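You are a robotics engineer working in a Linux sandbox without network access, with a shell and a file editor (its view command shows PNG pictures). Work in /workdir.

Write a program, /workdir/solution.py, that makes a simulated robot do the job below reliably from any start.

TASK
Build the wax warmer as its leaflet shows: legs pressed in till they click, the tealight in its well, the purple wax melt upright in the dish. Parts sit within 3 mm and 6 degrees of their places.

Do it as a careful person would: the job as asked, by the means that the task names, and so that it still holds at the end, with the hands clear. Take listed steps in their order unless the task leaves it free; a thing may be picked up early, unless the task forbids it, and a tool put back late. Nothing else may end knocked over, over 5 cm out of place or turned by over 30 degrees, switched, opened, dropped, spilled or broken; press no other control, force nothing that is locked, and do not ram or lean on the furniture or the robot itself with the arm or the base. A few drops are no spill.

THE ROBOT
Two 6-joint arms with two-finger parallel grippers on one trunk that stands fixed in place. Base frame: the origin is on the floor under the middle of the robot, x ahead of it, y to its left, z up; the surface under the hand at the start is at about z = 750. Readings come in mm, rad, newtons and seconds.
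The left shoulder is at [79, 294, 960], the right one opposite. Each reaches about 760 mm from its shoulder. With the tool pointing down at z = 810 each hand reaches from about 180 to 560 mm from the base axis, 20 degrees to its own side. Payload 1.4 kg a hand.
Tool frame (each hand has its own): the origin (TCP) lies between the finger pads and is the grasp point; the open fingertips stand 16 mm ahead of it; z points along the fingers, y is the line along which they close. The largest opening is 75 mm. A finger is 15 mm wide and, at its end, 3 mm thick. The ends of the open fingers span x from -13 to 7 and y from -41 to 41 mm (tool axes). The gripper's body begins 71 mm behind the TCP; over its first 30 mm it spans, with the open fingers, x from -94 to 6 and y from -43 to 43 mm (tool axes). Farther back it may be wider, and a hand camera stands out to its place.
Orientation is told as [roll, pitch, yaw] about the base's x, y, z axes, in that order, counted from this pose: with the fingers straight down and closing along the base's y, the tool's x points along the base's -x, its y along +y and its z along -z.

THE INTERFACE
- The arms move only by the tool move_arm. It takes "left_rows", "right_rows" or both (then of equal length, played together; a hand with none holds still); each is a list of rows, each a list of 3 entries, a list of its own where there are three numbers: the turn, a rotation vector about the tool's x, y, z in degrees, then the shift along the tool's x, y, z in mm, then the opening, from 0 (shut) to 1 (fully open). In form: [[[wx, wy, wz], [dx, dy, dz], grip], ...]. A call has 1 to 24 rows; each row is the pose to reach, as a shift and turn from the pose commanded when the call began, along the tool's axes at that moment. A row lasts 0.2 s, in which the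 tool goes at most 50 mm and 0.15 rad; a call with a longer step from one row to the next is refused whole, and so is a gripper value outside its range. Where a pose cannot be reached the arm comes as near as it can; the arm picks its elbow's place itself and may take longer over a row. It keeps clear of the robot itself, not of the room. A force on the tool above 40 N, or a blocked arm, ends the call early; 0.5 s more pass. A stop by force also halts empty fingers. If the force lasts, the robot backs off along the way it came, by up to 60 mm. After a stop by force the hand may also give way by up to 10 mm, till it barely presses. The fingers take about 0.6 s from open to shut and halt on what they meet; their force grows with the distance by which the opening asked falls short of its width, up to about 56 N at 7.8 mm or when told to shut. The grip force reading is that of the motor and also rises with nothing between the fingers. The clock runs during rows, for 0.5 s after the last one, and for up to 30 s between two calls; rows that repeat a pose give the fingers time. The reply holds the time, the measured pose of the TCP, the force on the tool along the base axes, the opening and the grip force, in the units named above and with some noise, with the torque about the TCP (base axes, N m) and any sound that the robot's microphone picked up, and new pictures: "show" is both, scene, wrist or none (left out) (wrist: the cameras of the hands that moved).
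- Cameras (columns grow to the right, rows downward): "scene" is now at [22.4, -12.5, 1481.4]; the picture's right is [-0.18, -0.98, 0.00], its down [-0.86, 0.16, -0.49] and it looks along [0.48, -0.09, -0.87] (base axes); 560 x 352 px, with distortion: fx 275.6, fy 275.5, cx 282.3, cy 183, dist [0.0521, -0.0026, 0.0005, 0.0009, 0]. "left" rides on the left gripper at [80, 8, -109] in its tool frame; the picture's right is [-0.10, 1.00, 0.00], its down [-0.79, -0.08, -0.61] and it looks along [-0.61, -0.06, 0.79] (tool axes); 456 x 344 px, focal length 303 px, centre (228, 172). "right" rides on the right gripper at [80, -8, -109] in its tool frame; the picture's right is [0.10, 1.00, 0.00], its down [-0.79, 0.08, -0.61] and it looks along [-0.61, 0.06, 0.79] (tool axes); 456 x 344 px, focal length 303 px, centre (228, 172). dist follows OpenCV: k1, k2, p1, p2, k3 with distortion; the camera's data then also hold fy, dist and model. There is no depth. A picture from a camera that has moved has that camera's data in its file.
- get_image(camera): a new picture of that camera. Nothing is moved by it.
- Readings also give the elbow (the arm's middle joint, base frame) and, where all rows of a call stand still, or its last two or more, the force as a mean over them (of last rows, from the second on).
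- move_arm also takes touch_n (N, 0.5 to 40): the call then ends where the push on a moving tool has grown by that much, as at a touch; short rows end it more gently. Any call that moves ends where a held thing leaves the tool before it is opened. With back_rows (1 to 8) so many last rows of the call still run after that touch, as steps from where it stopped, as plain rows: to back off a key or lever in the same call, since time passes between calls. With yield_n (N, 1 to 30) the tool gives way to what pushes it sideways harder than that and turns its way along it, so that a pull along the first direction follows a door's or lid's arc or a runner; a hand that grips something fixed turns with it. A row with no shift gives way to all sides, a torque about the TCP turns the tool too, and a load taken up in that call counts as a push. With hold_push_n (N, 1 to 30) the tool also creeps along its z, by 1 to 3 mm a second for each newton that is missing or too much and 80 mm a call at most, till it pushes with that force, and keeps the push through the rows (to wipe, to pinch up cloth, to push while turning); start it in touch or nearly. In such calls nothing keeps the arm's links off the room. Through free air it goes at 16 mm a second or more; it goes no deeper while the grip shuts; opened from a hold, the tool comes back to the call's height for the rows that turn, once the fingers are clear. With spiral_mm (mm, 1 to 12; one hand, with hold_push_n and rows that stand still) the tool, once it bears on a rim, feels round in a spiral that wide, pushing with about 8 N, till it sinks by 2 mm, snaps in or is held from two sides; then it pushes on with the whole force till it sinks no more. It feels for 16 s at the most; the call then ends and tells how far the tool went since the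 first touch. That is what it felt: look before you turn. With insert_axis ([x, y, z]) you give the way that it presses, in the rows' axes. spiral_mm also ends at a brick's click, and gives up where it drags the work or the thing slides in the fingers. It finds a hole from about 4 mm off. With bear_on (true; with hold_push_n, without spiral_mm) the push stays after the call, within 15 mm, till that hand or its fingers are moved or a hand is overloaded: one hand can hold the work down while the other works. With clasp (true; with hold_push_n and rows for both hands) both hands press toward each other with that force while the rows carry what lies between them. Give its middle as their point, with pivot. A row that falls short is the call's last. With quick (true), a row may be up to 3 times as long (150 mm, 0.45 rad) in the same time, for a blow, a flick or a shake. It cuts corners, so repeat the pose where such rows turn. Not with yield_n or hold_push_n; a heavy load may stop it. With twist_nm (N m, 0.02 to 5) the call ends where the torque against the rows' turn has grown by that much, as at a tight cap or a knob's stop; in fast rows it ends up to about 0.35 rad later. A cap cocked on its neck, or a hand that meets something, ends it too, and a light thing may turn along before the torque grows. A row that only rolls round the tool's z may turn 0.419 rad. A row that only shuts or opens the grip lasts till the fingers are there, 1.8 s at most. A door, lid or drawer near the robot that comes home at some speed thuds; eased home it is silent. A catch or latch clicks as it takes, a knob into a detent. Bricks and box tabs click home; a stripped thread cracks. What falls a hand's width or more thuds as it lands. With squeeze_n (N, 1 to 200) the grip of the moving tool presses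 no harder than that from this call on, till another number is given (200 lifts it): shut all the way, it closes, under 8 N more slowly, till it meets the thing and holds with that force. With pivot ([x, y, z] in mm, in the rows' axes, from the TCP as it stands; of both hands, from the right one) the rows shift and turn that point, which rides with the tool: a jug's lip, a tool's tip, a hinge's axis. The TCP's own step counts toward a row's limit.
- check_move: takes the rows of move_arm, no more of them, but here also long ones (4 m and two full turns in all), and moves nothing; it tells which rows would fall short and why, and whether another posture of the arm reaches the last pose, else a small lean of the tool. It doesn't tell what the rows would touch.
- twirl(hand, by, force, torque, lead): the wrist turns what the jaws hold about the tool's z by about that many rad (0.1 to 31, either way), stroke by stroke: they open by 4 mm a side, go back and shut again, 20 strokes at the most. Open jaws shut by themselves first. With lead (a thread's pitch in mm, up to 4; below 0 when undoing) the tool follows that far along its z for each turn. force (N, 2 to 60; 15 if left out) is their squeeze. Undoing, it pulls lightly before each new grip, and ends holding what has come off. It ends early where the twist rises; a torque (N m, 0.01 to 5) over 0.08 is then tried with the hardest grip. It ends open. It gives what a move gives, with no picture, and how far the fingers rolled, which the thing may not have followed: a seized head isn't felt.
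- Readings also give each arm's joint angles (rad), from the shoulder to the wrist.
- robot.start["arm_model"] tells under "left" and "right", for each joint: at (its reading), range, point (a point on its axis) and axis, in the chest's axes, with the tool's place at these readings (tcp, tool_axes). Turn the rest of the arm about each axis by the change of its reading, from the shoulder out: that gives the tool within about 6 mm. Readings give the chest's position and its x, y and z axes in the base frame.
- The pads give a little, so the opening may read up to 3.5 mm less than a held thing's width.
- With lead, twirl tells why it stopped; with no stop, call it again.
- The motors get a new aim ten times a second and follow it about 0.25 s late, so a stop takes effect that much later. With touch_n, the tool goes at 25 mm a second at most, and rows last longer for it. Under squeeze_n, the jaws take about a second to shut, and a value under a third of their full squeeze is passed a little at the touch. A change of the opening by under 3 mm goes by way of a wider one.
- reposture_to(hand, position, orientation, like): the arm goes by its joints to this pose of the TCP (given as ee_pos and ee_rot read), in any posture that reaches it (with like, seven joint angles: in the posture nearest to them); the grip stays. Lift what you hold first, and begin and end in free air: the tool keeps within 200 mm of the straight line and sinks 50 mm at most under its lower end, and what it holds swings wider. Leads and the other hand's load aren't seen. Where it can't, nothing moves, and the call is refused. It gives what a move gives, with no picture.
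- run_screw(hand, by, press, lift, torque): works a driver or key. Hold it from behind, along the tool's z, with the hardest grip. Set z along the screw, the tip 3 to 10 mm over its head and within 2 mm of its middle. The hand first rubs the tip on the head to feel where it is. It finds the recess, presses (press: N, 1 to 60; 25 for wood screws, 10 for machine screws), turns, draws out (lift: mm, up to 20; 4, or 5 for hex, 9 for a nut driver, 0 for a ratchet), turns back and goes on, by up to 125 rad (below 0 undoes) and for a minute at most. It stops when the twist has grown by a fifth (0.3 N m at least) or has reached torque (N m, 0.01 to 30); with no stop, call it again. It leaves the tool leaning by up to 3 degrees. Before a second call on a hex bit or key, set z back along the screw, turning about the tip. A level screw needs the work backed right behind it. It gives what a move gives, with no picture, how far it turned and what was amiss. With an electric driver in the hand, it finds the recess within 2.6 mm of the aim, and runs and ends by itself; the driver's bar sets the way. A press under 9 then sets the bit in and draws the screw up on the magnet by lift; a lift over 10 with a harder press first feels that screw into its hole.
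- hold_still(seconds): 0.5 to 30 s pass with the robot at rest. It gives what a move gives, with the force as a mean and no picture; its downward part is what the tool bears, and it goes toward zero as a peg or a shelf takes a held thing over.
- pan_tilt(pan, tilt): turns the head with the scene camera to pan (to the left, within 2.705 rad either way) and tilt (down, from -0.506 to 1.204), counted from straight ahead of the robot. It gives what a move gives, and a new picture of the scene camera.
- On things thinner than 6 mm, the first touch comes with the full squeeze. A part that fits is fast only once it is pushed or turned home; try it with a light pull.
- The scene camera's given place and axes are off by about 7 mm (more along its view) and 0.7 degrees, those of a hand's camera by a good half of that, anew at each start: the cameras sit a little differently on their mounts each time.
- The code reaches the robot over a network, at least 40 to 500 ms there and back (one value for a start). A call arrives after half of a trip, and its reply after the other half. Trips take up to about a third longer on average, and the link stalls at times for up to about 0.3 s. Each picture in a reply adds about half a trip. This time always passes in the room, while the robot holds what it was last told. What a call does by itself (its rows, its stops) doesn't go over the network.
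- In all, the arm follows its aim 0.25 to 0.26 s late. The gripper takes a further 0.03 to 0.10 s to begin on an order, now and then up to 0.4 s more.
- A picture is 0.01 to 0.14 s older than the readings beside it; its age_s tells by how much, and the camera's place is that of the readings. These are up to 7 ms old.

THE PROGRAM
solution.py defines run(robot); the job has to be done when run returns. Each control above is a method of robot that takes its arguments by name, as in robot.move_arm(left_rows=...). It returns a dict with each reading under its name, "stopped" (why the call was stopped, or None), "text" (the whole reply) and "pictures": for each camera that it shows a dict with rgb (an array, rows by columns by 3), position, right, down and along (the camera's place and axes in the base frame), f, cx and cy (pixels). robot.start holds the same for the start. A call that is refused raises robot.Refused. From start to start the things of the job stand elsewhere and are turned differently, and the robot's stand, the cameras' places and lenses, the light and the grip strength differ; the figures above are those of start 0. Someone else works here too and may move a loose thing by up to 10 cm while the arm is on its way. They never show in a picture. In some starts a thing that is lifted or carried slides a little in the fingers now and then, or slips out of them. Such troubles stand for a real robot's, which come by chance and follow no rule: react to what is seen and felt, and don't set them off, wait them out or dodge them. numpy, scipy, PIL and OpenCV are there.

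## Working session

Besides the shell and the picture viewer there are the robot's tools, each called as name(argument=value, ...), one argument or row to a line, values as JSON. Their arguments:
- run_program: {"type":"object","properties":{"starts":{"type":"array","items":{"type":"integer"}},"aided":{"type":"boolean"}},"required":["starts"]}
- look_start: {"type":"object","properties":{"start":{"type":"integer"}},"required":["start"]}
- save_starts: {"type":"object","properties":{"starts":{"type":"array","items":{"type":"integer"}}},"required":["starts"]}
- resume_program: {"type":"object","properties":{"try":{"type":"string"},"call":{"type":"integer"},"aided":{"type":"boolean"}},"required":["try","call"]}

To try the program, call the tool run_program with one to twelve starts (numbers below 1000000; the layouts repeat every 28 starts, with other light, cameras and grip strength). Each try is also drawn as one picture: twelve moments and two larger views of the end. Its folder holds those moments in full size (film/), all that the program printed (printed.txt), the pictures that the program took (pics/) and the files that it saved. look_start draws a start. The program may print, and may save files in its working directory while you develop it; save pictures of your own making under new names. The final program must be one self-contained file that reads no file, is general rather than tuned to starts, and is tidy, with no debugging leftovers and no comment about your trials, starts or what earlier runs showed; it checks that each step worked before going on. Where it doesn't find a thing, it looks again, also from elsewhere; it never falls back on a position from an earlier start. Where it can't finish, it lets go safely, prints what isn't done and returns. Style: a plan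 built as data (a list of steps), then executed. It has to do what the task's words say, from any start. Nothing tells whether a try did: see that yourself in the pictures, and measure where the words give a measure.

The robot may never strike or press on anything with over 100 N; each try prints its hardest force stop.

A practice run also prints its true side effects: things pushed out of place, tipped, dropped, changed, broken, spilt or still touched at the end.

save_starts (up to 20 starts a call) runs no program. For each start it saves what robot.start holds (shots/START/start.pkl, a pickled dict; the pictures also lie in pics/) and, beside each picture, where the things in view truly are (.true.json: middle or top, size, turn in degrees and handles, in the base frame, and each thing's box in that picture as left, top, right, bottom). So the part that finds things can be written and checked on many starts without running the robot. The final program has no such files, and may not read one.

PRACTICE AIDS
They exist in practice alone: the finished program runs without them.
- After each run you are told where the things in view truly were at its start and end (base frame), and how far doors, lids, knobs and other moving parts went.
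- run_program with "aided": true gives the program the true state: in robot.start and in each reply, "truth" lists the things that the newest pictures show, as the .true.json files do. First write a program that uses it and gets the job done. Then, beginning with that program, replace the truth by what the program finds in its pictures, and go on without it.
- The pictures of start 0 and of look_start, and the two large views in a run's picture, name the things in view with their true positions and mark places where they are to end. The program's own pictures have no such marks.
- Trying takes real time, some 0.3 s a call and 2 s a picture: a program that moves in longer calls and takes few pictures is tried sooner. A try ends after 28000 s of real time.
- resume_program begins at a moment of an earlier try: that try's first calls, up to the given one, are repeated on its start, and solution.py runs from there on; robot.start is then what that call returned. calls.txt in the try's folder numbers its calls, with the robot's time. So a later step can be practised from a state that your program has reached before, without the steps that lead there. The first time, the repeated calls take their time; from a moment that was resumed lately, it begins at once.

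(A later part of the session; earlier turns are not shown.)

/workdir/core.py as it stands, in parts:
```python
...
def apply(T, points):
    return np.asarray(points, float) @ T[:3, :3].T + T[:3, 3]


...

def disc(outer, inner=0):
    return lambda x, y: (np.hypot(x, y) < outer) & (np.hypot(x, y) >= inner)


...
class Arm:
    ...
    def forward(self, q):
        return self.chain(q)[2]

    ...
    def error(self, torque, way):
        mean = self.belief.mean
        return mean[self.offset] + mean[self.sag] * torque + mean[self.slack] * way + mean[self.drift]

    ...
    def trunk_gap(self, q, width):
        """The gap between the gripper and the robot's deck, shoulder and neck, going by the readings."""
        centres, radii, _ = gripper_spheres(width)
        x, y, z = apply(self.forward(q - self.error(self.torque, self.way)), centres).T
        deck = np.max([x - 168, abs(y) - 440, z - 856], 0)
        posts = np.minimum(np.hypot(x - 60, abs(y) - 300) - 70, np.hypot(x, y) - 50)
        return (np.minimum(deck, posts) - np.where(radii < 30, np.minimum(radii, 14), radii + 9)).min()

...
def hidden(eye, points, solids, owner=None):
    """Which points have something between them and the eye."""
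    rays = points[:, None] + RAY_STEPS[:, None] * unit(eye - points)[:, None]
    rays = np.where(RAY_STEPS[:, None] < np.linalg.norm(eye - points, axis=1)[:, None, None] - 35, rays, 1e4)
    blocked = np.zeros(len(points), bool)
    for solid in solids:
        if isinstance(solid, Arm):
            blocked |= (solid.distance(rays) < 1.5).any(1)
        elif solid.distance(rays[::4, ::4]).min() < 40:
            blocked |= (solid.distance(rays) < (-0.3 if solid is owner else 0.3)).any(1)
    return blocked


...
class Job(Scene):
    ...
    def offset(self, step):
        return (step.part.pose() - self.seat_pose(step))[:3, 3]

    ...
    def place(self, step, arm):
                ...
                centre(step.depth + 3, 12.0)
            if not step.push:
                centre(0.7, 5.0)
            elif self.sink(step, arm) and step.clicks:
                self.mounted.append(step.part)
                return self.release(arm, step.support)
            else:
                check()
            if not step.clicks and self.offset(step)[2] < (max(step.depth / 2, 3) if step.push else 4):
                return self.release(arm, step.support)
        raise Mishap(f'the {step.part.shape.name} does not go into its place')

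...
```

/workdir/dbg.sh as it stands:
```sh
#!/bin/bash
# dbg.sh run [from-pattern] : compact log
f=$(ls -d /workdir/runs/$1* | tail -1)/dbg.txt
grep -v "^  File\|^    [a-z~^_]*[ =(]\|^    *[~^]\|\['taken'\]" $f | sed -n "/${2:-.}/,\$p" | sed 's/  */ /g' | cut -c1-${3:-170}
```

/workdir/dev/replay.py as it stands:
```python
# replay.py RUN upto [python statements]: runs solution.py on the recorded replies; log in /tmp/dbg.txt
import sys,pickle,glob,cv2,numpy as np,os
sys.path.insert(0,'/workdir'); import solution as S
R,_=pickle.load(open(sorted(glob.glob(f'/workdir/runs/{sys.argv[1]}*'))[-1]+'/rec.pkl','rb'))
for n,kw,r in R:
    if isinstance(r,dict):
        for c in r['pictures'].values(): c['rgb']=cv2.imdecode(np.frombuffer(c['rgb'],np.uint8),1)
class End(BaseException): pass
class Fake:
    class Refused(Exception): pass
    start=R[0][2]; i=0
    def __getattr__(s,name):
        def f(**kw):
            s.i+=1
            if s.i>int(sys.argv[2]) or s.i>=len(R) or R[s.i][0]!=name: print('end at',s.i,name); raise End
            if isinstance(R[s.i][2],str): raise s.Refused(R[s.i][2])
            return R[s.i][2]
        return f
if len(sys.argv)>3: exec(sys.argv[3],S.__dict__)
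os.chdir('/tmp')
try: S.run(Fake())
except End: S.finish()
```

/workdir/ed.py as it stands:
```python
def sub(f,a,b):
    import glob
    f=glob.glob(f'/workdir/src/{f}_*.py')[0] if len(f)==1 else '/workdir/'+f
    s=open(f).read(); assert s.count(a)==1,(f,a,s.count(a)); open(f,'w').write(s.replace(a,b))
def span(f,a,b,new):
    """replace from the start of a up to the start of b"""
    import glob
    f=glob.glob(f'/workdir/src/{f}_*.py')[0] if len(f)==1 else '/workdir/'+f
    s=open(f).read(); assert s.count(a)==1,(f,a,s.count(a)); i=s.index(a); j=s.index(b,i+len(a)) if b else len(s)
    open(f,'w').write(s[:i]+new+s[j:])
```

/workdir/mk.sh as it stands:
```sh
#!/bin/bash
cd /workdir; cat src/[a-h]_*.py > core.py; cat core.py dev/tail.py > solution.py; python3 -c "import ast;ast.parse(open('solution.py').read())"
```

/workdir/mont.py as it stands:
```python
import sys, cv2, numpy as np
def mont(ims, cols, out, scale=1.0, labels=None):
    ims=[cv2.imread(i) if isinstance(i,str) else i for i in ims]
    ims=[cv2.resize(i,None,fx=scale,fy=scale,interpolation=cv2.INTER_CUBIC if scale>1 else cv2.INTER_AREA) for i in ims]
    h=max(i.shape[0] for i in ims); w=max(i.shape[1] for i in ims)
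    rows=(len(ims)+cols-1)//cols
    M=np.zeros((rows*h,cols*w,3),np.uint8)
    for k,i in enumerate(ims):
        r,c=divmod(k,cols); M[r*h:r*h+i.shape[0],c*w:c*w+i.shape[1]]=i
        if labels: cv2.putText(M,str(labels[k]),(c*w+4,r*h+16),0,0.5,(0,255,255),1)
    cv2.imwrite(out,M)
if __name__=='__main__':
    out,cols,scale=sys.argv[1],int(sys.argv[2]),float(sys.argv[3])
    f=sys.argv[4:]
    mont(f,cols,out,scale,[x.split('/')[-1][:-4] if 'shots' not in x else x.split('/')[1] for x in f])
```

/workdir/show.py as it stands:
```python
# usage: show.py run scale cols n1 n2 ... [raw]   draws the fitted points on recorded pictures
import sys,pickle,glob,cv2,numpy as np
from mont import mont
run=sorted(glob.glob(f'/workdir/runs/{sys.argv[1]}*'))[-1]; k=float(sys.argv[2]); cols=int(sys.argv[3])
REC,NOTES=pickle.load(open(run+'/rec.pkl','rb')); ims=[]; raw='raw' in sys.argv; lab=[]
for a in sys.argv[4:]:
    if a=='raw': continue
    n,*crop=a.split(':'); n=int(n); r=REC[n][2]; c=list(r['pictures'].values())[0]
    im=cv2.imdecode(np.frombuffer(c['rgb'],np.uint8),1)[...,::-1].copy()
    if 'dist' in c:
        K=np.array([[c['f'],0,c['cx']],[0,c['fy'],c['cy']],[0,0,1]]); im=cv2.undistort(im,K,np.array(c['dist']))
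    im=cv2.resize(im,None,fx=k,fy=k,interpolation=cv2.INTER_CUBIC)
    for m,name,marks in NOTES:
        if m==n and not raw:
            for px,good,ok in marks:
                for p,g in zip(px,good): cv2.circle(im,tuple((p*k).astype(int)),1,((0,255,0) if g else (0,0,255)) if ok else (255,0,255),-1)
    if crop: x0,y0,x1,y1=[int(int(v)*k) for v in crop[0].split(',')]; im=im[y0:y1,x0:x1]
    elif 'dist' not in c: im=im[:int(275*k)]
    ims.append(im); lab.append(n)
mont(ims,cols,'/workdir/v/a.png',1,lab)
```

```bash
cd /workdir && ./dbg.sh 040_start118 | sed -n 303,392p | cut -c1-170; ./dbg.sh 040_start124 | sed -n 357,404p | cut -c1-190
```

```text
 #298 r n20 p [ 202.1 -531. 1058. ] F [0 1 0] w 75.0 
 pic #299 s base(21 100 d0.0) leg b(13 100 d0.1) dish(36 91 d0.0) melt(14 100 d0.0)
GRASP dish in the ring right pitch 0 h 32 head 0 q [0.6 0.2 2.5 0.5 1.6 0.6] to [431.9 -22.6 840.6] cpu 165
pick cpu 165
 #300 r n2 p [ 202.1 -530.8 1057.9] F [0 0 0] w 75.0 
 #301 r n18 p [ 218.4 -160. 865.7] F [1 1 1] w 75.0 
 pic #303 r dish(133 93 d1.8)
 #304 r n4 p [ 220.5 -159.2 814.5] F [1 0 0] w 75.0 
 pic #306 r dish(164 84 d1.0)
 #307 r n2 p [ 222.3 -161.3 801.5] F [ 1 1 -1] w 75.0 
 #308 r n4 p [ 221.9 -159.8 802.2] F [0 0 0] w 75.0 
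 pic #310 r dish(169 85 d0.4)
 #311 r n5 p [ 222.1 -160.1 782.9] F [0 0 0] w 75.0 
 pic #313 r dish!(175 42 d0.0)
MISHAP the dish is not where it was
back_off cpu 167
 #314 r n7 p [ 223.2 -159.4 855. ] F [ 0 0 -1] w 75.0 
survey cpu 167
 #315 r n8 p [ 283.3 -148.7 1059. ] F [ 0 -1 -1] w 75.0 
 #316 r n19 p [ 203.3 -529.2 1059.6] F [ 0 -1 1] w 75.0 
 pic #317 s base(21 100 d0.0) leg b(13 100 d0.1) melt(14 100 d0.0)
find cpu 167
 pic #318 s [white 0.99 0.12] [None 0.99 0.47]
identify at [ 219.3 -172.3 763.1] 100
 #319 r n18 p [ 205.4 -161.3 852. ] F [1 0 0] w 75.0 
 #320 l n2 p [ 183.5 527.4 1056.2] F [0 0 0] w 74.8 
 #321 l n24 p [253.2 52.6 987.5] F [ 1 -1 1] w 74.8 
 #322 l n7 p [173.5 4.3 920.1] F [ 1 -1 0] w 74.8 
 pic #324 r dish(141 91 d1.8)
 pic #325 l base(23 100 d4.2) dish(89 100 d2.7)
 WEIGH dish merit 8.8 middle [ 218.6 -172.8 763.2] tilt 0 dir 174 on None cpu 176
 #326 l n6 p [ 153.9 61.4 1059.1] F [ 0 1 -1] w 74.8 
 #327 l n24 p [ 219.1 503.3 1055.9] F [-1 -1 -1] w 74.8 
 #328 l n3 p [ 181.6 527.4 1056.2] F [ 1 -1 2] w 74.8 
 #329 r n9 p [ 278.8 -142.3 1059.6] F [ 0 0 -1] w 75.0 
 #330 r n20 p [ 203.5 -531.3 1057.8] F [ 0 1 -1] w 75.0 
GRASP dish in the ring right pitch 0 h 32 head -20 q [0.5 0.2 2.5 0.4 1.6 0.9] to [431.5 -22.4 840.5] cpu 179
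pick cpu 179
 #331 r n2 p [ 203.6 -531.2 1057.8] F [0 0 1] w 75.0 
 #332 r n18 p [ 220.4 -161.8 865.8] F [2 0 2] w 75.0 
 pic #334 r dish(133 91 d1.1)
 #335 r n4 p [ 221.2 -160.6 815.4] F [ 0 -1 0] w 75.0 
 pic #337 r dish(163 87 d0.6)
 #338 r n2 p [ 222.3 -160.3 802.5] F [0 0 1] w 75.0 
 pic #340 r dish(169 88 d0.8)
 #341 r n5 p [ 223.7 -160.8 782.5] F [-1 0 1] w 75.0 
 pic #343 r dish!(175 55 d0.0)
MISHAP the dish is not where it was
back_off cpu 181
 #344 r n7 p [ 224.3 -160.7 855.4] F [-1 -1 -1] w 75.0 
survey cpu 181
 #345 r n11 p [ 291.2 -159.9 1057.8] F [-2 -1 -2] w 75.0 
 #346 r n19 p [ 204.8 -528.7 1060.8] F [1 0 1] w 75.0 
 pic #347 s base(21 100 d0.0) leg b(13 100 d0.0) melt(14 100 d0.0)
find cpu 181
 pic #348 s [white 0.99 0.14] [None 0.99 0.47]
identify at [ 219.1 -172.1 763.4] 172
 #349 r n18 p [ 204.8 -160.9 851.9] F [1 1 0] w 75.0 
 #350 l n24 p [253.4 50.4 988.3] F [-1 2 0] w 74.8 
 #351 l n7 p [173.1 4.2 920.9] F [ 0 -1 0] w 74.8 
 pic #353 r dish(141 90 d1.1)
 pic #354 l base(22 100 d3.5) dish(90 100 d2.6)
 WEIGH dish merit 8.5 middle [ 218.8 -173. 763.2] tilt 0 dir 161 on None cpu 189
 #355 l n6 p [ 154.6 58.2 1059.5] F [-1 1 0] w 74.8 
 #356 l n24 p [ 217.9 500.1 1057.8] F [1 0 1] w 74.8 
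 #357 l n3 p [ 182.4 523.2 1056.8] F [ 0 -1 -1] w 74.8 
 #358 r n9 p [ 278.2 -141.3 1061.1] F [1 0 0] w 75.0 
 #359 r n20 p [ 201.7 -529.9 1054.4] F [ 0 -1 1] w 75.0 
GRASP dish in the ring right pitch 0 h 32 head 22 q [0.6 0.2 2.4 0.5 1.6 0.2] to [431.4 -22.2 840.3] cpu 193
pick cpu 193
 #360 r n2 p [ 200.5 -530.4 1054.1] F [0 0 0] w 75.0 
 #361 r n18 p [ 220.3 -158.9 866.1] F [ 1 -1 0] w 75.0 
 pic #363 r dish(132 88 d1.8)
 #364 r n4 p [ 219.2 -157.7 814.7] F [0 0 0] w 75.0 
 pic #366 r dish(163 82 d1.2)
 #367 r n2 p [ 221.8 -161. 801.8] F [-2 0 0] w 75.0 
 #368 r n4 p [ 222. -159.3 801.5] F [0 0 1] w 75.0 
 pic #370 r dish(170 82 d0.2)
 #371 r n5 p [ 220.5 -159.7 781.8] F [0 1 0] w 75.0 
 pic #373 r dish(175 89 d0.5)
 #374 r n2 p [ 219.3 -160.1 780.8] F [-1 -1 0] w 57.1 
place cpu 194
 #375 r n5 p [ 221.2 -158.8 814. ] F [ 0 -1 0] w 57.1 
 pic #377 r dish(154 76 d0.1)
 = off [-210.1 -148.1 -56.9] tilt 1.1 in hand [-2.3 0. 31.3] 0.6
 #378 r n24 p [ 318.8 -115.3 1072.2] F [1 0 1] w 57.1 
 #379 r n24 p [ 434.1 -1.4 1002.8] F [-2 -2 -2] w 57.1 
 #380 r n7 p [428.2 -10.2 914.1] F [-2 -2 -2] w 57.1 
 pic #382 r dish(155 92 d0.5)
 = off [-1.9 0.6 42.3] tilt 0.7 in hand [-2. -0.1 31.6] -0.2
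 #345 r n12 p [ 269.1 -144.8 1057.5] F [0 0 0] w 74.8 
 #346 r n20 p [ 183.3 -526.8 1055.8] F [0 0 0] w 74.8 
GRASP leg put down left pitch 80 h 54 head 87 q [0.2 1.3 0.7 0.9 1.4 1.7] to [460.4 15.6 755.7] cpu 147
pick cpu 147
 #347 l n2 p [ 204.5 534.8 1061.9] F [0 0 0] w 28.8 
 #348 l n24 p [ 611.6 193.4 1065.4] F [1 0 0] w 28.8 
 #349 l n11 p [625.5 116.1 869.2] F [ 0 -1 -1] w 28.8 lag [ 8 22 -26 10 1 -10]
 pic #351 l leg(52 100 d2.9)
 #352 l n4 p [616.9 118. 802.8] F [2 0 0] w 28.8 lag [ 4 23 -69 23 -2 -8]
MISHAP the left hand met something
back_off cpu 149
 #353 l n7 p [612.1 118.4 874.6] F [2 0 1] w 28.8 
survey cpu 149
 #354 l n20 p [ 329.4 241.4 1061.4] F [1 0 1] w 28.8 
 #355 l n15 p [ 204.4 534.1 1061.2] F [0 0 0] w 28.8 
 pic #356 s base(38 97 d0.0) leg b(12 92 d0.1) ring(88 84 d0.0) dish(35 95 d0.0) melt(17 100 d0.1)
GRASP none
GRASP shove left [602.7 71.2 769.2] [579.3 145.9 769.2] tilt 35 head 2 cpu 155
 #357 l n2 p [ 204.7 534.1 1061.3] F [0 0 0] w 0.0 
 #358 l n24 p [ 609.9 126.8 1053.4] F [-3 2 -2] w 0.0 
 #359 l n11 p [606.2 48.4 866.7] F [ 3 -1 0] w 0.0 
 pic #361 l leg(38 97 d0.4)
 #362 l n7 p [609. 50.2 821.8] F [1 0 0] w 0.0 
 pic #364 l leg(44 95 d1.1)
 #365 l n4 p [607.9 50.9 796.2] F [0 0 0] w 0.0 
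 pic #367 l leg(48 96 d0.2)
 #368 l n2 p [610.9 50.3 784.9] F [-2 1 0] w 0.0 
 #369 l n24 p [595.7 102.7 780.7] F [1 0 0] w 0.0 
 #370 l n14 p [588. 128.5 781. ] F [1 0 0] w 0.0 
 #371 l n7 p [587.5 128.2 850.4] F [-2 0 0] w 0.0 
find cpu 156
 #372 l n13 p [ 326.9 240.5 1061.4] F [ 0 -1 -1] w 0.0 
 #373 l n15 p [ 204.5 531.4 1060.8] F [ 1 -1 -1] w 0.0 
 pic #374 s [wood 0.97 0.44] [None 0.98 0.45]
identify at [592.8 196.1 755.3] 85
 #375 l n2 p [ 204.6 531.2 1060.8] F [1 0 1] w 75.0 
 #376 l n24 p [529.5 189.8 892.8] F [-1 0 1] w 75.0 
 #377 l n3 p [555.8 185.1 844.9] F [-2 0 0] w 75.0 
 #378 r n24 p [495.5 -47.6 891.5] F [-1 0 0] w 74.8 
 #379 r n5 p [459.9 39.1 868.7] F [-1 -1 0] w 74.8 
 pic #381 l leg b(11 100 d3.8) ring(86 96 d2.5) leg(49 96 d46.4)
 pic #382 r leg b(20 100 d2.8) ring(187 79 d1.4) leg(39 92 d46.1)
 WEIGH leg merit 10.1 middle [615.3 154.7 757.1] tilt 88 dir 82 on None cpu 165
 #383 l n16 p [ 328.6 235.1 1061.1] F [0 0 1] w 75.0 
 #384 l n15 p [ 202.8 534.3 1061.6] F [0 0 1] w 75.0 
 #385 r n12 p [ 255.9 -132.8 1054.9] F [1 1 1] w 74.8 
 #386 r n21 p [ 184.7 -526.5 1057.9] F [0 0 0] w 74.8 
GRASP leg put down left pitch -85 h 53 head -99 q [ 0.3 1.1 1.1 0.6 1.6 -1.4] to [460.3 15.7 755.7] cpu 181
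```

```bash
cd /workdir && python3 show.py 040_start118 2.2 2 310:100,0,360,220 313:100,0,360,220 343:100,0,360,220 373:100,0,360,220
```

```text
(no output)
```

View /workdir/v/a.png

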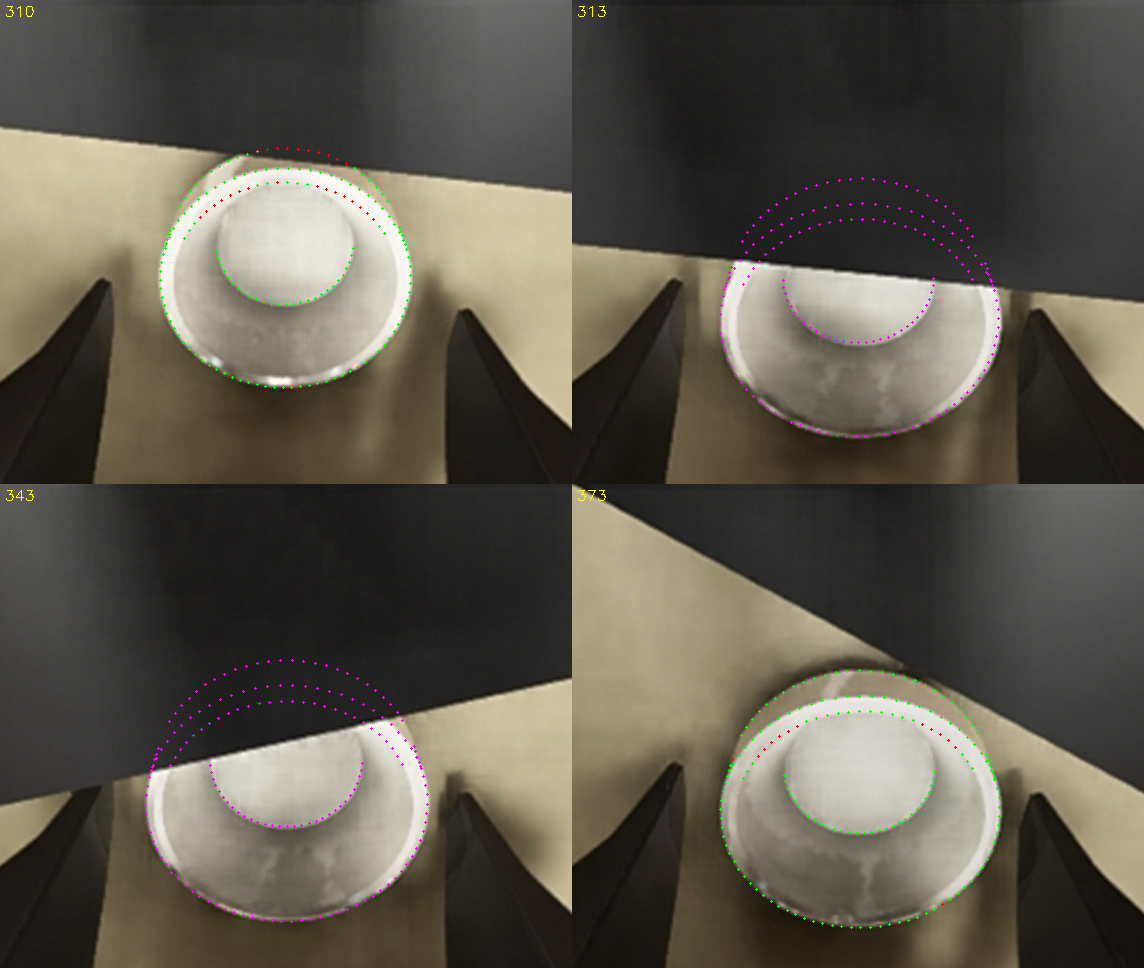

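```bash
cd /workdir && python3 - <<'E'
from ed import *
sub('b', "def disc(outer, inner=0):", '''def deck(p):
    """The plate that the robot's shoulders stand on."""
    return np.max([p[..., 0] - 168, abs(p[..., 1]) - 440, p[..., 2] - 856], 0)


def disc(outer, inner=0):''')
sub('d', """        x, y, z = apply(self.forward(q - self.error(self.torque, self.way)), centres).T
        deck = np.max([x - 168, abs(y) - 440, z - 856], 0)
        posts = np.minimum(np.hypot(x - 60, abs(y) - 300) - 70, np.hypot(x, y) - 50)
        return (np.minimum(deck, posts) - np""", """        centres = apply(self.forward(q - self.error(self.torque, self.way)), centres)
        x, y, _ = centres.T
        posts = np.minimum(np.hypot(x - 60, abs(y) - 300) - 70, np.hypot(x, y) - 50)
        return (np.minimum(deck(centres), posts) - np""")
sub('e', "    blocked = np.zeros(len(points), bool)\n", "    blocked = (deck(rays) < 0).any(1)\n")
sub('h', """            if not step.clicks and self.offset(step)[2] < (max(step.depth / 2, 3) if step.push else 4):
""", """            deep_enough = (max(step.depth / 2, 3) if step.push else 4) + 0.6 * attempt
            if not step.clicks and self.offset(step)[2] < deep_enough:
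""")
E
./mk.sh; python3 dev/replay.py 040_start118 313; tail -30 /tmp/dbg.txt | grep -v END | cut -c1-200
```

```text
end at 30 get_image
  #6 l n24 p [ 294.7   89.9 1019.8] F [0 1 0] w 75.0  
  #7 l n7 p [364.   26.6 911.4] F [-2  1 -1] w 75.0  
  pic #9 l base(137 100 d26.5)
  #10 l n6 p [346.2  26.6 847.5] F [1 0 1] w 75.0  
  pic #12 l base(146 99 d4.0)
  #13 l n11 p [420.6  43.1 856.6] F [-2  1 -1] w 75.0  
  pic #15 l base(144 90 d3.8)
  #16 l n10 p [ 273.3  157.  1054.7] F [1 1 1] w 75.0  
  #17 l n20 p [ 181.9  527.7 1055.4] F [ 0 -1  0] w 75.0  
  #18 r n22 p [ 289.7 -136.6  948.2] F [1 1 1] w 75.1  
  pic #20 r base(96 100 d24.1)
  #21 r n3 p [ 295.  -117.5  897. ] F [1 0 1] w 75.1  
  pic #23 r base(100 99 d1.6)
  #24 r n8 p [307.8 -25.  919.2] F [ 0 -2  0] w 75.1  
  pic #26 r base(137 100 d1.6)
  #27 r n9 p [ 232.9  -92.5 1058.9] F [0 0 0] w 75.1  
  #28 r n23 p [ 202.5 -531.1 1057.4] F [ 1 -1  2] w 75.1  
  pic #29 s 
survey cpu 17
```

run_program(
  starts=[96,118,129,115],
  aided=true,
)

```text
start 96: the program ran to its end; ended at 1529 s after 688 calls; force stops 0; side effects: none; picture: runs/041_start96/film.png
truly, at the start (base frame, mm): warmer base middle [528.0, -138.0, 761.0], turned 2.0 degrees; beeswax tealight middle [471.0, -378.0, 758.0], turned 144.0 degrees; dish ring middle [511.0, 92.0, 768.0], turned -97.0 degrees; warmer dish middle [464.0, -286.0, 763.0], turned 39.0 degrees; wax melt middle [393.0, -409.0, 762.0], turned -122.0 degrees; warmer leg middle [689.0, 28.0, 810.0], turned 71.0 degrees; warmer leg middle [673.0, -19.0, 810.0], turned 71.0 degrees; warmer leg middle [656.0, -66.0, 810.0], turned 71.0 degrees; wick pin middle [329.0, 421.0, 807.0], turned 90.0 degrees; pin block middle [330.0,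 420.0, 767.0], turned -90.0 degrees; clamp ring middle [200.0, 435.0, 767.0], turned 90.0 degrees; ball mould leaflet middle [539.0, 560.0, 883.0], turned -90.0 degrees; wax warmer leaflet middle [637.0, -431.0, 883.0], turned -89.0 degrees; ring rest middle [511.0, 92.0, 757.0], turned -117.0 degrees
truly, at the end (base frame, mm): warmer base middle [528.0, -138.0, 761.0], turned 2.0 degrees; beeswax tealight middle [528.0, -139.0, 775.0], turned 171.0 degrees; dish ring middle [529.0, -138.0, 851.0], turned -118.0 degrees; warmer dish middle [529.0, -138.0, 854.0], turned 24.0 degrees; wax melt middle [528.0, -138.0, 858.0], turned -80.0 degrees; warmer leg middle [494.0, -160.0, 810.0], turned 50.0 degrees; warmer leg middle [527.0, -97.0, 810.0], turned 72.0 degrees; warmer leg middle [565.0, -157.0, 810.0], turned 53.0 degrees; wick pin middle [329.0, 421.0, 807.0], turned 90.0 degrees; clamp ring middle [200.0, 435.0, 767.0], turned 90.0 degrees; pin block middle [330.0, 420.0, 767.0], turned -90.0 degrees; ball mould leaflet middle [539.0, 560.0, 883.0], turned -90.0 degrees
the right hand met something; trying again
the right hand cannot reach that far; trying again
the right arm was stopped in row 8 (right hand): the held thing left the tool; the commanded pose is now the measured one; trying again
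the dish is not where it was; trying again

start 118: the program ran to its end; ended at 991 s after 473 calls; force stops 0; side effects: none; picture: runs/041_start118/film.png
truly, at the start (base frame, mm): warmer base middle [432.0, -12.0, 761.0], turned 175.0 degrees; beeswax tealight middle [220.0, -301.0, 758.0], turned 103.0 degrees; dish ring middle [228.0, 161.0, 768.0], turned -59.0 degrees; warmer dish middle [224.0, -166.0, 763.0], turned -11.0 degrees; wax melt middle [365.0, 88.0, 762.0], turned 103.0 degrees; warmer leg middle [391.0, 255.0, 810.0], turned 88.0 degrees; warmer leg middle [390.0, 205.0, 810.0], turned 88.0 degrees; warmer leg middle [388.0, 155.0, 810.0], turned 88.0 degrees; ring rest middle [228.0, 161.0, 757.0], turned -79.0 degrees; leg block middle [390.0, 205.0, 761.0], turned -92.0 degrees; wax warmer leaflet middle [441.0, -307.0, 883.0], turned -88.0 degrees
truly, at the end (base frame, mm): warmer base middle [432.0, -12.0, 761.0], turned 175.0 degrees; beeswax tealight middle [432.0, -13.0, 775.0], turned -146.0 degrees; dish ring middle [433.0, -12.0, 851.0], turned 54.0 degrees; warmer dish middle [432.0, -12.0, 854.0], turned 102.0 degrees; wax melt middle [431.0, -12.0, 858.0], turned 106.0 degrees; warmer leg middle [399.0, 11.0, 810.0], turned 65.0 degrees; warmer leg middle [428.0, -53.0, 810.0], turned -6.0 degrees; warmer leg middle [470.0, 5.0, 810.0], turned 33.0 degrees; pin block middle [130.0, 570.0, 767.0], turned -90.0 degrees; ball mould leaflet middle [339.0, 710.0, 883.0], turned -90.0 degrees; clamp ring middle [0.0, 585.0, 767.0], turned 90.0 degrees; mould tube middle [218.0, -777.0, 809.0], turned 90.0 degrees; mould tube middle [162.0, -777.0, 809.0], turned 90.0 degrees; wax warmer leaflet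 middle [441.0, -307.0, 883.0], turned -88.0 degrees; upper mould half middle [-30.0, 700.0, 774.0], turned 90.0 degrees; mould tube middle [218.0, -833.0, 809.0], turned 90.0 degrees
the right arm was stopped in row 5 (right hand): the held thing left the tool; the commanded pose is now the measured one; trying again
the left arm was out of reach; trying again
cannot make out the dish in the fingers; trying again

start 129: the program ran to its end; ended at 1000 s after 488 calls; force stops 0; side effects: none; picture: runs/041_start129/film.png
truly, at the start (base frame, mm): warmer base middle [497.0, -85.0, 761.0], turned 170.0 degrees; beeswax tealight middle [273.0, -203.0, 758.0], turned -155.0 degrees; dish ring middle [309.0, 57.0, 768.0], turned -84.0 degrees; warmer dish middle [272.0, -129.0, 763.0], turned -100.0 degrees; wax melt middle [535.0, 31.0, 762.0], turned -158.0 degrees; warmer leg middle [434.0, 148.0, 810.0], turned 85.0 degrees; warmer leg middle [429.0, 98.0, 810.0], turned 85.0 degrees; warmer leg middle [425.0, 48.0, 810.0], turned 85.0 degrees; ring rest middle [309.0, 57.0, 757.0], turned -104.0 degrees; leg block middle [429.0, 98.0, 761.0], turned -95.0 degrees; wax warmer leaflet middle [466.0, -389.0, 883.0], turned -99.0 degrees
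truly, at the end (base frame, mm): warmer base middle [497.0, -85.0, 761.0], turned 171.0 degrees; beeswax tealight middle [497.0, -85.0, 775.0], turned 168.0 degrees; dish ring middle [498.0, -85.0, 851.0], turned -70.0 degrees; warmer dish middle [498.0, -85.0, 854.0], turned -131.0 degrees; wax melt middle [498.0, -84.0, 858.0], turned -170.0 degrees; warmer leg middle [465.0, -59.0, 810.0], turned 63.0 degrees; warmer leg middle [490.0, -125.0, 810.0], turned -40.0 degrees; warmer leg middle [536.0, -71.0, 810.0], turned 41.0 degrees; wick pin middle [179.0, 471.0, 807.0], turned 90.0 degrees; pin block middle [180.0, 470.0, 767.0], turned -90.0 degrees; ball mould leaflet middle [388.0, 610.0, 883.0], turned -90.0 degrees; clamp ring middle [50.0, 485.0, 767.0], turned 90.0 degrees; upper mould half middle [20.0, 600.0, 774.0], turned 90.0 degrees; lower mould half middle [40.0, 720.0, 770.0], turned 90.0 degrees; wax warmer leaflet middle [466.0, -389.0, 883.0], turned -99.0 degrees; mould tube middle [212.0, -877.0, 809.0], turned 90.0 degrees
the right arm was stopped in row 7 (right hand): the held thing left the tool; the commanded pose is now the measured one; trying again

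start 115: the program ran to its end; ended at 826 s after 425 calls; force stops 0; side effects: none; picture: runs/041_start115/film.png
truly, at the start (base frame, mm): warmer base middle [489.0, -113.0, 761.0], turned 71.0 degrees; beeswax tealight middle [363.0, -160.0, 758.0], turned -133.0 degrees; dish ring middle [434.0, 39.0, 768.0], turned -91.0 degrees; warmer dish middle [456.0, -360.0, 763.0], turned -45.0 degrees; wax melt middle [392.0, -284.0, 762.0], turned -105.0 degrees; warmer leg middle [665.0, 17.0, 810.0], turned 70.0 degrees; warmer leg middle [648.0, -30.0, 810.0], turned 70.0 degrees; warmer leg middle [631.0, -77.0, 810.0], turned 70.0 degrees; wick pin middle [329.0, 471.0, 807.0], turned 90.0 degrees; pin block middle [330.0, 470.0, 767.0], turned -90.0 degrees; ball mould leaflet middle [539.0, 610.0, 883.0], turned -90.0 degrees; ring rest middle [434.0, 39.0, 757.0], turned -111.0 degrees; wax warmer leaflet middle [644.0, -410.0, 883.0], turned -90.0 degrees; leg block middle [648.0, -30.0, 761.0], turned -110.0 degrees
truly, at the end (base frame, mm): warmer base middle [489.0, -113.0, 761.0], turned 71.0 degrees; beeswax tealight middle [489.0, -113.0, 775.0], turned -142.0 degrees; dish ring middle [489.0, -114.0, 851.0], turned -169.0 degrees; warmer dish middle [489.0, -113.0, 854.0], turned -14.0 degrees; wax melt middle [488.0, -113.0, 858.0], turned -83.0 degrees; warmer leg middle [450.0, -100.0, 810.0], turned 50.0 degrees; warmer leg middle [497.0, -153.0, 810.0], turned 41.0 degrees; warmer leg middle [520.0, -86.0, 810.0], turned 60.0 degrees; pin block middle [330.0, 470.0, 767.0], turned -90.0 degrees; ball mould leaflet middle [539.0, 610.0, 883.0], turned -90.0 degrees
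```

```bash
cd /workdir && ./dbg.sh 041_start96 | sed -n 1,75p | cut -c1-230; for s in 96 118 129; do echo == $s; ./dbg.sh 041_start$s | grep -n "GRASP\|MISHAP\|WEIGH" | cut -c1-170; done
```

```text
 pic #0 l left(106 98 d6.3)
 pic #0 r right(102 100 d2.9)
survey cpu 0
 #1 l n6 p [ 302.9 396.7 1059.6] F [0 0 0] w 74.9 
 #2 l n8 p [ 188.9 525.7 1058.1] F [1 1 1] w 74.9 
 #3 r n5 p [ 313.5 -238.5 1060. ] F [ 0 0 -2] w 75.1 
 #4 r n16 p [ 188.6 -527. 1058.6] F [0 0 0] w 75.1 
 pic #5 s [white 0.00 0.00]
 pic #7 s [white 0.00 0.00]
 pic #9 s [white 0.00 0.00]
 pic #11 s [white 0.00 0.00]
 #12 r n13 p [ 321.1 -297.6 1058.5] F [ 1 -1 1] w 75.1 
 pic #13 r [white 0.70 0.59] leafl(40 100 d11.1) [green 0.96 0.31] base(65 100 d24.9) base(107 100 d2.8) [wood 0.76 0.58] leg b(17 76 d6.8) [black 0.33 0.23] [white 0.85 
calibrate cpu 9
 #14 l n24 p [ 256.4 49.3 1043.3] F [ 0 2 -1] w 74.9 
 #15 l n13 p [ 428.8 -127.3 857.6] F [ 1 -1 0] w 74.9 
 pic #17 l base(144 100 d7.3)
 #18 l n10 p [495.3 -75.4 860. ] F [ 0 -1 0] w 74.9 
 pic #20 l base(146 95 d1.7)
 #21 l n14 p [ 267.7 126.1 1057.3] F [1 0 1] w 74.9 
 #22 l n21 p [ 201. 535.1 1056.9] F [-1 -1 -1] w 74.9 
 #23 r n1 p [ 334.8 -291.9 1044.3] F [ 0 0 -1] w 75.1 
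 #24 r n13 p [ 192. -541.5 1049.7] F [0 1 0] w 75.1 
 #25 r n19 p [ 448.1 -178.9 885.6] F [-1 0 0] w 75.1 
 pic #27 r base(139 98 d14.5)
 #28 r n8 p [ 471.2 -216.2 843.4] F [3 0 1] w 75.1 
 pic #30 r base(143 98 d4.1)
 #31 r n14 p [ 474.9 -129.6 851.1] F [ 0 -1 0] w 75.1 
 pic #33 r base(145 98 d2.3)
 #34 r n11 p [ 297. -194.8 1053.3] F [1 0 0] w 75.1 
 #35 r n18 p [ 187.1 -529.8 1054.4] F [1 0 1] w 75.1 
 pic #37 s 
survey cpu 15
 pic #38 s base(79 99 d17.2) leg b(11 64 d4.7) [black 0.39 0.11] dish!(39 4 d0.0) [white 0.01 0.00] teali!(16 21 d0.0) [wax 0.45 0.44] teali!(16 0 d0.0) [purple 0.13 0.00
 pic #40 s [black 0.32 0.10] dish!(39 4 d0.0) [white 0.00 0.00] [purple 0.18 0.00]
 pic #42 s [black 0.51 0.13] ring(49 100 d2.2) dish!(38 0 d0.0) [white 0.01 0.00] [purple 0.21 0.00]
 pic #44 s dish!(39 0 d0.0) [white 0.01 0.00] [purple 0.16 0.00]
 #45 r n15 p [ 430.9 -270.4 974.5] F [1 0 0] w 75.1 
 pic #46 r dish(93 100 d1.4) [purple 0.00 0.00]
 #47 r n6 p [ 318.3 -278.1 1053.3] F [2 0 1] w 75.1 
 #48 r n14 p [ 187.7 -528.1 1053.5] F [0 0 1] w 75.1 
 #49 r n10 p [ 393.3 -433.7 950.9] F [ 1 -1 0] w 75.1 
 pic #50 r [purple 0.03 0.00]
 #51 r n6 p [ 303.5 -396.4 1055.4] F [0 0 0] w 75.1 
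 #52 r n8 p [ 186.7 -528.9 1053.8] F [0 0 0] w 75.1 
 #53 l n24 p [404.4 16. 944. ] F [-1 2 0] w 74.9 
 #54 l n1 p [393.6 0.2 938.6] F [-2 0 -1] w 74.9 
 pic #55 l [purple 0.88 0.06] melt(19 100 d11.6)
INJECTED
survey cpu 19
 #56 l n8 p [ 256.6 118.5 1053. ] F [0 0 1] w 74.9 
 #57 l n21 p [ 203.8 531.9 1052.5] F [0 1 0] w 74.9 
 pic #59 s base(79 100 d2.4) leg b(11 82 d1.6) ring(49 100 d1.8) dish!(39 0 d0.0) [white 0.01 0.00] teali!(16 0 d0.0) [wax 0.45 0.45] teali!(16 0 d0.0) melt!(17 0 d0.0) [
GRASP none
GRASP shove right [ 679.7 -105.8 767.8] [ 643.5 -118.5 767.8] tilt 48 head -36 cpu 31
 #60 r n2 p [ 186.9 -529.1 1053.6] F [ 0 -1 0] w 0.0 
 #61 r n24 p [ 651.9 -275.5 1062.4] F [ 0 0 -1] w 0.0 
 #62 r n14 p [ 682.3 -112.4 848.4] F [3 0 1] w 0.0 
 pic #64 r teali!(37 0 d0.0)
 #65 r n7 p [ 683.6 -115.1 799.7] F [0 0 0] w 0.0 
 pic #67 r teali(17 91 d37.0)
 #68 r n6 p [706. -85.8 789.7] F [-1 0 2] w 0.0 
 pic #70 r 
 #71 r n4 p [713.5 -81.4 788.2] F [-2 -2 4] w 0.0 lag [11 39 8 36 1 -7]
MISHAP the right hand met something
back_off cpu 34
 #72 r n2 p [706. -84.1 768.7] F [-1 -1 2] w 13.9 
 #73 r n9 p [702.9 -84.6 828.7] F [ 3 2 -1] w 13.9 
survey cpu 35
 #74 r n24 p [ 302.9 -210.1 1054.9] F [0 0 1] w 13.9 
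 #75 r n17 p [ 186.6 -524.3 1049.2] F [1 0 0] w 13.9 
 pic #76 s base(79 100 d1.0) leg b(11 55 d0.8) ring(49 100 d0.5) dish!(39 0 d0.0) [white 0.01 0.00] [wax 0.46 0.44] teali!(16 7 d0.0) melt(16 70 d16.8)
GRASP none
GRASP shove right [679.5 -98. 767.8] [ 647.9 -119.6 767.8] tilt 48 head -36 cpu 46
 #77 r n2 p [ 186.5 -524.6 1049.3] F [ 0 0 -1] w 0.0 
== 96
54:GRASP none
55:GRASP shove right [ 679.7 -105.8 767.8] [ 643.5 -118.5 767.8] tilt 48 head -36 cpu 31
65:MISHAP the right hand met something
73:GRASP none
74:GRASP shove right [679.5 -98. 767.8] [ 647.9 -119.6 767.8] tilt 48 head -36 cpu 46
98: WEIGH tealight merit 0.2 middle [639.2 -81.2 769. ] tilt 90 dir 88 on None cpu 59
110: WEIGH tealight merit 0.0 middle [639.1 -79.7 769. ] tilt 90 dir 88 on None cpu 70
121: WEIGH tealight merit 4.0 middle [ 527.3 -130.4 764. ] tilt 180 dir 101 on None cpu 79
133: WEIGH tealight merit 1.9 middle [739.6 -9.3 741.9] tilt 97 dir 122 on None cpu 87
145: WEIGH tealight merit 1.0 middle [671.3 61.8 764. ] tilt 174 dir -96 on None cpu 99
154: WEIGH tealight merit 1.9 middle [673.9 298.5 780.7] tilt 103 dir -98 on None cpu 103
164: WEIGH tealight merit 0.3 middle [716.5 11.8 758. ] tilt 180 dir 25 on None cpu 111
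176: WEIGH tealight merit 3.0 middle [ 601.8 -193.9 745.7] tilt 91 dir -80 on None cpu 118
187: WEIGH tealight merit 0.2 middle [ 610.8 -204. 758. ] tilt 180 dir 90 on None cpu 126
200: WEIGH tealight merit 0.3 middle [ 488. -194.2 758. ] tilt 180 dir 160 on None cpu 138
216: WEIGH tealight merit 0.6 middle [ 589. -130.5 762.2] tilt 94 dir -2 on None cpu 151
227: WEIGH tealight merit 8.9 middle [ 461.5 -372.6 757.9] tilt 0 dir 122 on None cpu 160
233:GRASP tealight in its well right pitch 25 h 24 head -10 q [-0.2 0.6 2. 0.1 1.6 -0. ] to [ 527.3 -128.1 766.6] cpu 164
284:GRASP first leg pressed in right pitch 45 h 60 head 23 q [ 0.4 1.1 1. 0.3 1.6 -0. ] to [ 564. -146.2 760.7] cpu 179
299:MISHAP the right hand cannot reach that far
302:GRASP held first leg pressed in [ 564.4 -145.9 760.7]
333:GRASP second leg pressed in right pitch 55 h 74 head 23 q [0.5 1.1 1. 0.1 1.6 0. ] to [524.9 -86.9 760.6] cpu 194
392:GRASP third leg pressed in left pitch 55 h 74 head -27 q [ 0.4 1.1 1. 0.1 1.5 -0.1] to [ 493.1 -150.2 761. ] cpu 216
453:GRASP ring on the legs right pitch 35 h 18 head 46 q [ 0.7 1.1 1. 0.4 1.5 -0.1] to [ 527.5 -126.5 846.8] cpu 243
478:MISHAP the right arm was stopped in row 8 (right hand): the held thing left the tool; the commanded pose is now the measured one
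494: WEIGH ring merit 7.4 middle [537. -74.5 774.7] tilt 24 dir 79 on None cpu 265
503:GRASP ring on the legs right pitch 35 h 18 head 18 q [0.6 1.1 1. 0.7 2. 0.2] to [ 527.7 -126.7 846.8] cpu 272
559:GRASP dish in the ring right pitch 25 h 34 head 0 q [0.1 0.5 2. 0.2 1.6 0.1] to [ 528.5 -126.5 840.8] cpu 299
564:MISHAP the dish is not where it was
579: WEIGH dish merit 7.9 middle [ 435.9 -285.2 763.3] tilt 0 dir -179 on None cpu 317
584:GRASP dish in the ring right pitch 25 h 34 head 27 q [-0. 0.5 2.1 0.2 1.4 -0.4] to [ 528.6 -126.8 841.4] cpu 321
637:GRASP melt in the dish right pitch 25 h 32 head -20 q [-0.3 0.4 2.3 0.1 1.6 0.1] to [ 528.5 -126.7 846.7] cpu 339
== 118
33:GRASP tealight in its well right pitch -10 h 24 head -40 q [-0.3 0.3 2.5 0.5 1.5 0.4] to [432.1 -22. 767. ] cpu 16
47:MISHAP the right arm was stopped in row 5 (right hand): the held thing left the tool; the commanded pose is now the measured one
64: WEIGH tealight merit 11.7 middle [ 215.2 -308.9 762.2] tilt 1 dir 91 on None cpu 23
70:GRASP tealight in its well right pitch -10 h 24 head 42 q [ 0.2 0.2 2.5 0.5 1.7 -0.5] to [431.5 -22.2 767. ] cpu 26
94:MISHAP the left arm was out of reach
98:GRASP held tealight in its well [432.6 -22.9 766.8]
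142:GRASP first leg pressed in right pitch 30 h 61 head 67 q [ 0.9 0.9 1.2 0.5 1.4 -0.2] to [470.3 -6.5 760.8] cpu 58
192:GRASP second leg pressed in left pitch 40 h 76 head 7 q [ 0.4 0.1 2.4 -0. 1.9 0.4] to [428.2 -63.9 760.8] cpu 83
260:GRASP third leg pressed in left pitch 25 h 61 head -13 q [ 0.2 0.2 2.3 0.2 1.5 -0.1] to [399.1 1.7 760.6] cpu 110
320:GRASP ring on the legs left pitch 20 h 18 head -140 q [ 0.7 0.3 2.3 0.6 1.2 -1.8] to [432. -21.7 846.6] cpu 140
375:GRASP dish in the ring right pitch -5 h 33 head 30 q [0.6 0.3 2.3 0.6 1.6 0.1] to [432. -21.3 840.6] cpu 161
391:MISHAP cannot make out the dish in the fingers
394:GRASP held dish in the ring [431.9 -21.2 840.6]
433:GRASP melt in the dish left pitch 30 h 32 head -40 q [ 0.6 0.4 2.3 -0. 1.5 -0.1] to [431.5 -21.7 846. ] cpu 194
== 129
31:GRASP tealight in its well right pitch 25 h 24 head 60 q [ 0.3 0.1 2.7 0. 1.3 -0.7] to [507.2 -84. 766.9] cpu 15
51:MISHAP the right arm was stopped in row 7 (right hand): the held thing left the tool; the commanded pose is now the measured one
69: WEIGH tealight merit 11.7 middle [506.9 -83.9 775.1] tilt 1 dir -154 on base cpu 33
76:GRASP first leg pressed in right pitch 35 h 61 head 55 q [ 0.7 0.7 1.6 0.2 1.4 -0.2] to [545. -68.9 761. ] cpu 42
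127:GRASP second leg pressed in right pitch 40 h 60 head 55 q [ 0.8 0.8 1.5 0.1 1.5 -0.1] to [ 500.4 -123.4 760.9] cpu 63
204:GRASP third leg pressed in left pitch 25 h 61 head -25 q [ 0.4 0.5 1.9 0.3 1.5 -0.1] to [475. -57.3 760.8] cpu 88
258:GRASP ring on the legs left pitch 35 h 18 head -43 q [ 0.6 0.3 2.5 -0.2 1.5 -0.1] to [505.5 -81.5 846.9] cpu 113
330:GRASP dish in the ring right pitch 25 h 34 head 60 q [ 0.6 0.2 2.5 0. 1.4 -0.4] to [505.8 -81.2 840.8] cpu 140
399:GRASP melt in the dish left pitch 35 h 32 head -30 q [ 0.5 0.9 1.5 0.2 1.6 -0. ] to [505.4 -81.7 846.3] cpu 167
```

```bash
cd /workdir && ./dbg.sh 041_start96 | sed -n 284,312p | cut -c1-170; echo; ./dbg.sh 041_start118 | sed -n '84,100p;383,400p' | cut -c1-330; grep -n "out of reach" runs/041_start118/dbg.txt | cut -c1-600
```

```text
GRASP first leg pressed in right pitch 45 h 60 head 23 q [ 0.4 1.1 1. 0.3 1.6 -0. ] to [ 564. -146.2 760.7] cpu 179
pick cpu 179
 #279 r n2 p [ 185.4 -527.7 1054.8] F [-1 0 1] w 40.1 
 #280 r n24 p [ 655.7 -121.2 1070.1] F [-3 0 -2] w 40.1 
 #281 r n10 p [652.4 -65.9 898.9] F [-2 -2 0] w 40.1 
 #282 r n2 p [652.4 -67.1 873. ] F [-2 -1 0] w 40.1 
 pic #284 r leg(51 100 d3.0)
 #285 r n4 p [656.5 -67.8 854.6] F [-4 -2 -1] w 40.1 
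 pic #287 r leg(67 88 d3.3)
 #288 r n4 p [655.3 -61.3 840.5] F [0 1 0] w 40.1 
 pic #290 r leg(74 96 d3.5)
 #291 r n5 p [655.5 -63.2 819.7] F [-1 0 0] w 40.1 lag [ -2 -10 32 -18 1 1]
 pic #293 r leg(77 91 d1.2)
 #294 r n2 p [653.6 -63.9 814.8] F [-2 0 1] w 10.9 lag [ -1 16 -39 25 4 1]
place cpu 181
MISHAP the right hand cannot reach that far
back_off cpu 181
 #295 r n8 p [649.7 -65.8 874.6] F [ 0 0 -1] w 10.9 
GRASP held first leg pressed in [ 564.4 -145.9 760.7]
place cpu 182
 #296 r n8 p [ 557.4 -159.7 862.6] F [ 1 0 -1] w 10.9 
 pic #298 r leg(45 98 d2.5)
 = off [ 0.3 0.2 51. ] tilt 1.6 in hand [30.8 0.1 46.5] -43.4
 #299 r n3 p [ 558.7 -158.7 842.8] F [-1 -1 -1] w 10.9 
 #300 l n24 p [ 530.1 85.3 1074.8] F [ 0 -1 0] w 74.9 
 #301 l n11 p [514.9 5.6 901.3] F [1 0 0] w 74.9 
 pic #303 r base(47 100 d0.5) leg(45 91 d0.2)
 pic #304 l base(123 100 d1.8) leg(26 81 d0.3)
 = off [ 1.5 1. 31.8] tilt 0.3 in hand [30.6 0.1 46.6] -43.9

 pic #81 r teali(81 100 d1.3)
 = off [-215.5 -284.3 17.8] tilt 0.5 in hand [-3.4 0.2 25. ] 10.3
 #82 r n24 p [ 260.1 -95.3 1050.1] F [ 0 -1 0] w 36.7 
 #83 r n24 p [417.9 -14.6 954.4] F [0 0 1] w 36.7 
 #84 r n12 p [424.8 -5.9 829. ] F [ 1 2 -2] w 36.7 
 pic #86 r teali(80 100 d0.4)
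 = off [-2.4 0.3 35.4] tilt 0.9 in hand [-3.5 0.2 25.2] 10.2
 #87 r n2 p [424.3 -6.1 814.2] F [1 0 0] w 36.7 
 #88 l n24 p [ 182.9 74.6 1058.3] F [ 0 -1 1] w 75.0 
 #89 l n17 p [ 168. 37.4 1000. ] F [ 0 -1 -1] w 75.0 ['left hand out of reach, approached as far as the arm can: row 7 (row 7: the arm would meet the other arm; short by 
MISHAP the left arm was out of reach
back_off cpu 37
 #90 l n7 p [ 167.9 38. 1070.3] F [0 0 0] w 75.0 
 #91 r n8 p [423.3 -6. 883.2] F [-2 -1 -1] w 36.7 
GRASP held tealight in its well [432.6 -22.9 766.8]
place cpu 37
 #92 r n4 p [422.8 -5.9 909.9] F [ 0 -1 0] w 36.7 
 pic #371 r dish(163 81 d0.5)
 #372 r n5 p [ 221.3 -159.6 782.4] F [0 0 0] w 74.9 
 pic #374 r dish(171 80 d0.5)
 #375 r n2 p [ 220.5 -160.7 781.9] F [0 0 0] w 55.9 
place cpu 164
 #376 r n5 p [ 222.1 -160. 815.5] F [ 1 1 -2] w 55.9 
 pic #378 r dish!(155 59 d0.0)
 = off [-209.5 -149.8 -56.7] tilt 0.8 in hand [-3.4 0. 32.6] 5.4
MISHAP cannot make out the dish in the fingers
back_off cpu 164
 #379 r n7 p [ 222.3 -159.4 885.3] F [ 0 0 -1] w 55.9 
GRASP held dish in the ring [431.9 -21.2 840.6]
place cpu 164
 #380 r n24 p [ 336.8 -104. 1078.1] F [ 0 0 -2] w 55.9 
 #381 r n24 p [433.9 -1.4 980.7] F [ 0 1 -1] w 55.9 
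 #382 r n5 p [428.1 -7.4 920.1] F [0 0 0] w 55.9 
 pic #384 r dish(157 93 d0.8)
 = off [-0.4 1.9 45.2] tilt 1.1 in hand [-2.6 -0.1 32.8] 4.1
93:  #89 l n17 p [ 168.    37.4 1000. ] F [ 0 -1 -1] w 75.0  ['left hand out of reach, approached as far as the arm can: row 7 (row 7: the arm would meet the other arm; short by 10.0 mm and 0.07 rad)']
94:MISHAP the left arm was out of reach
```

```bash
cd /workdir && python3 show.py 041_start118 2.2 2 374:100,0,360,220 378:100,0,360,220
```

```text
(no output)
```

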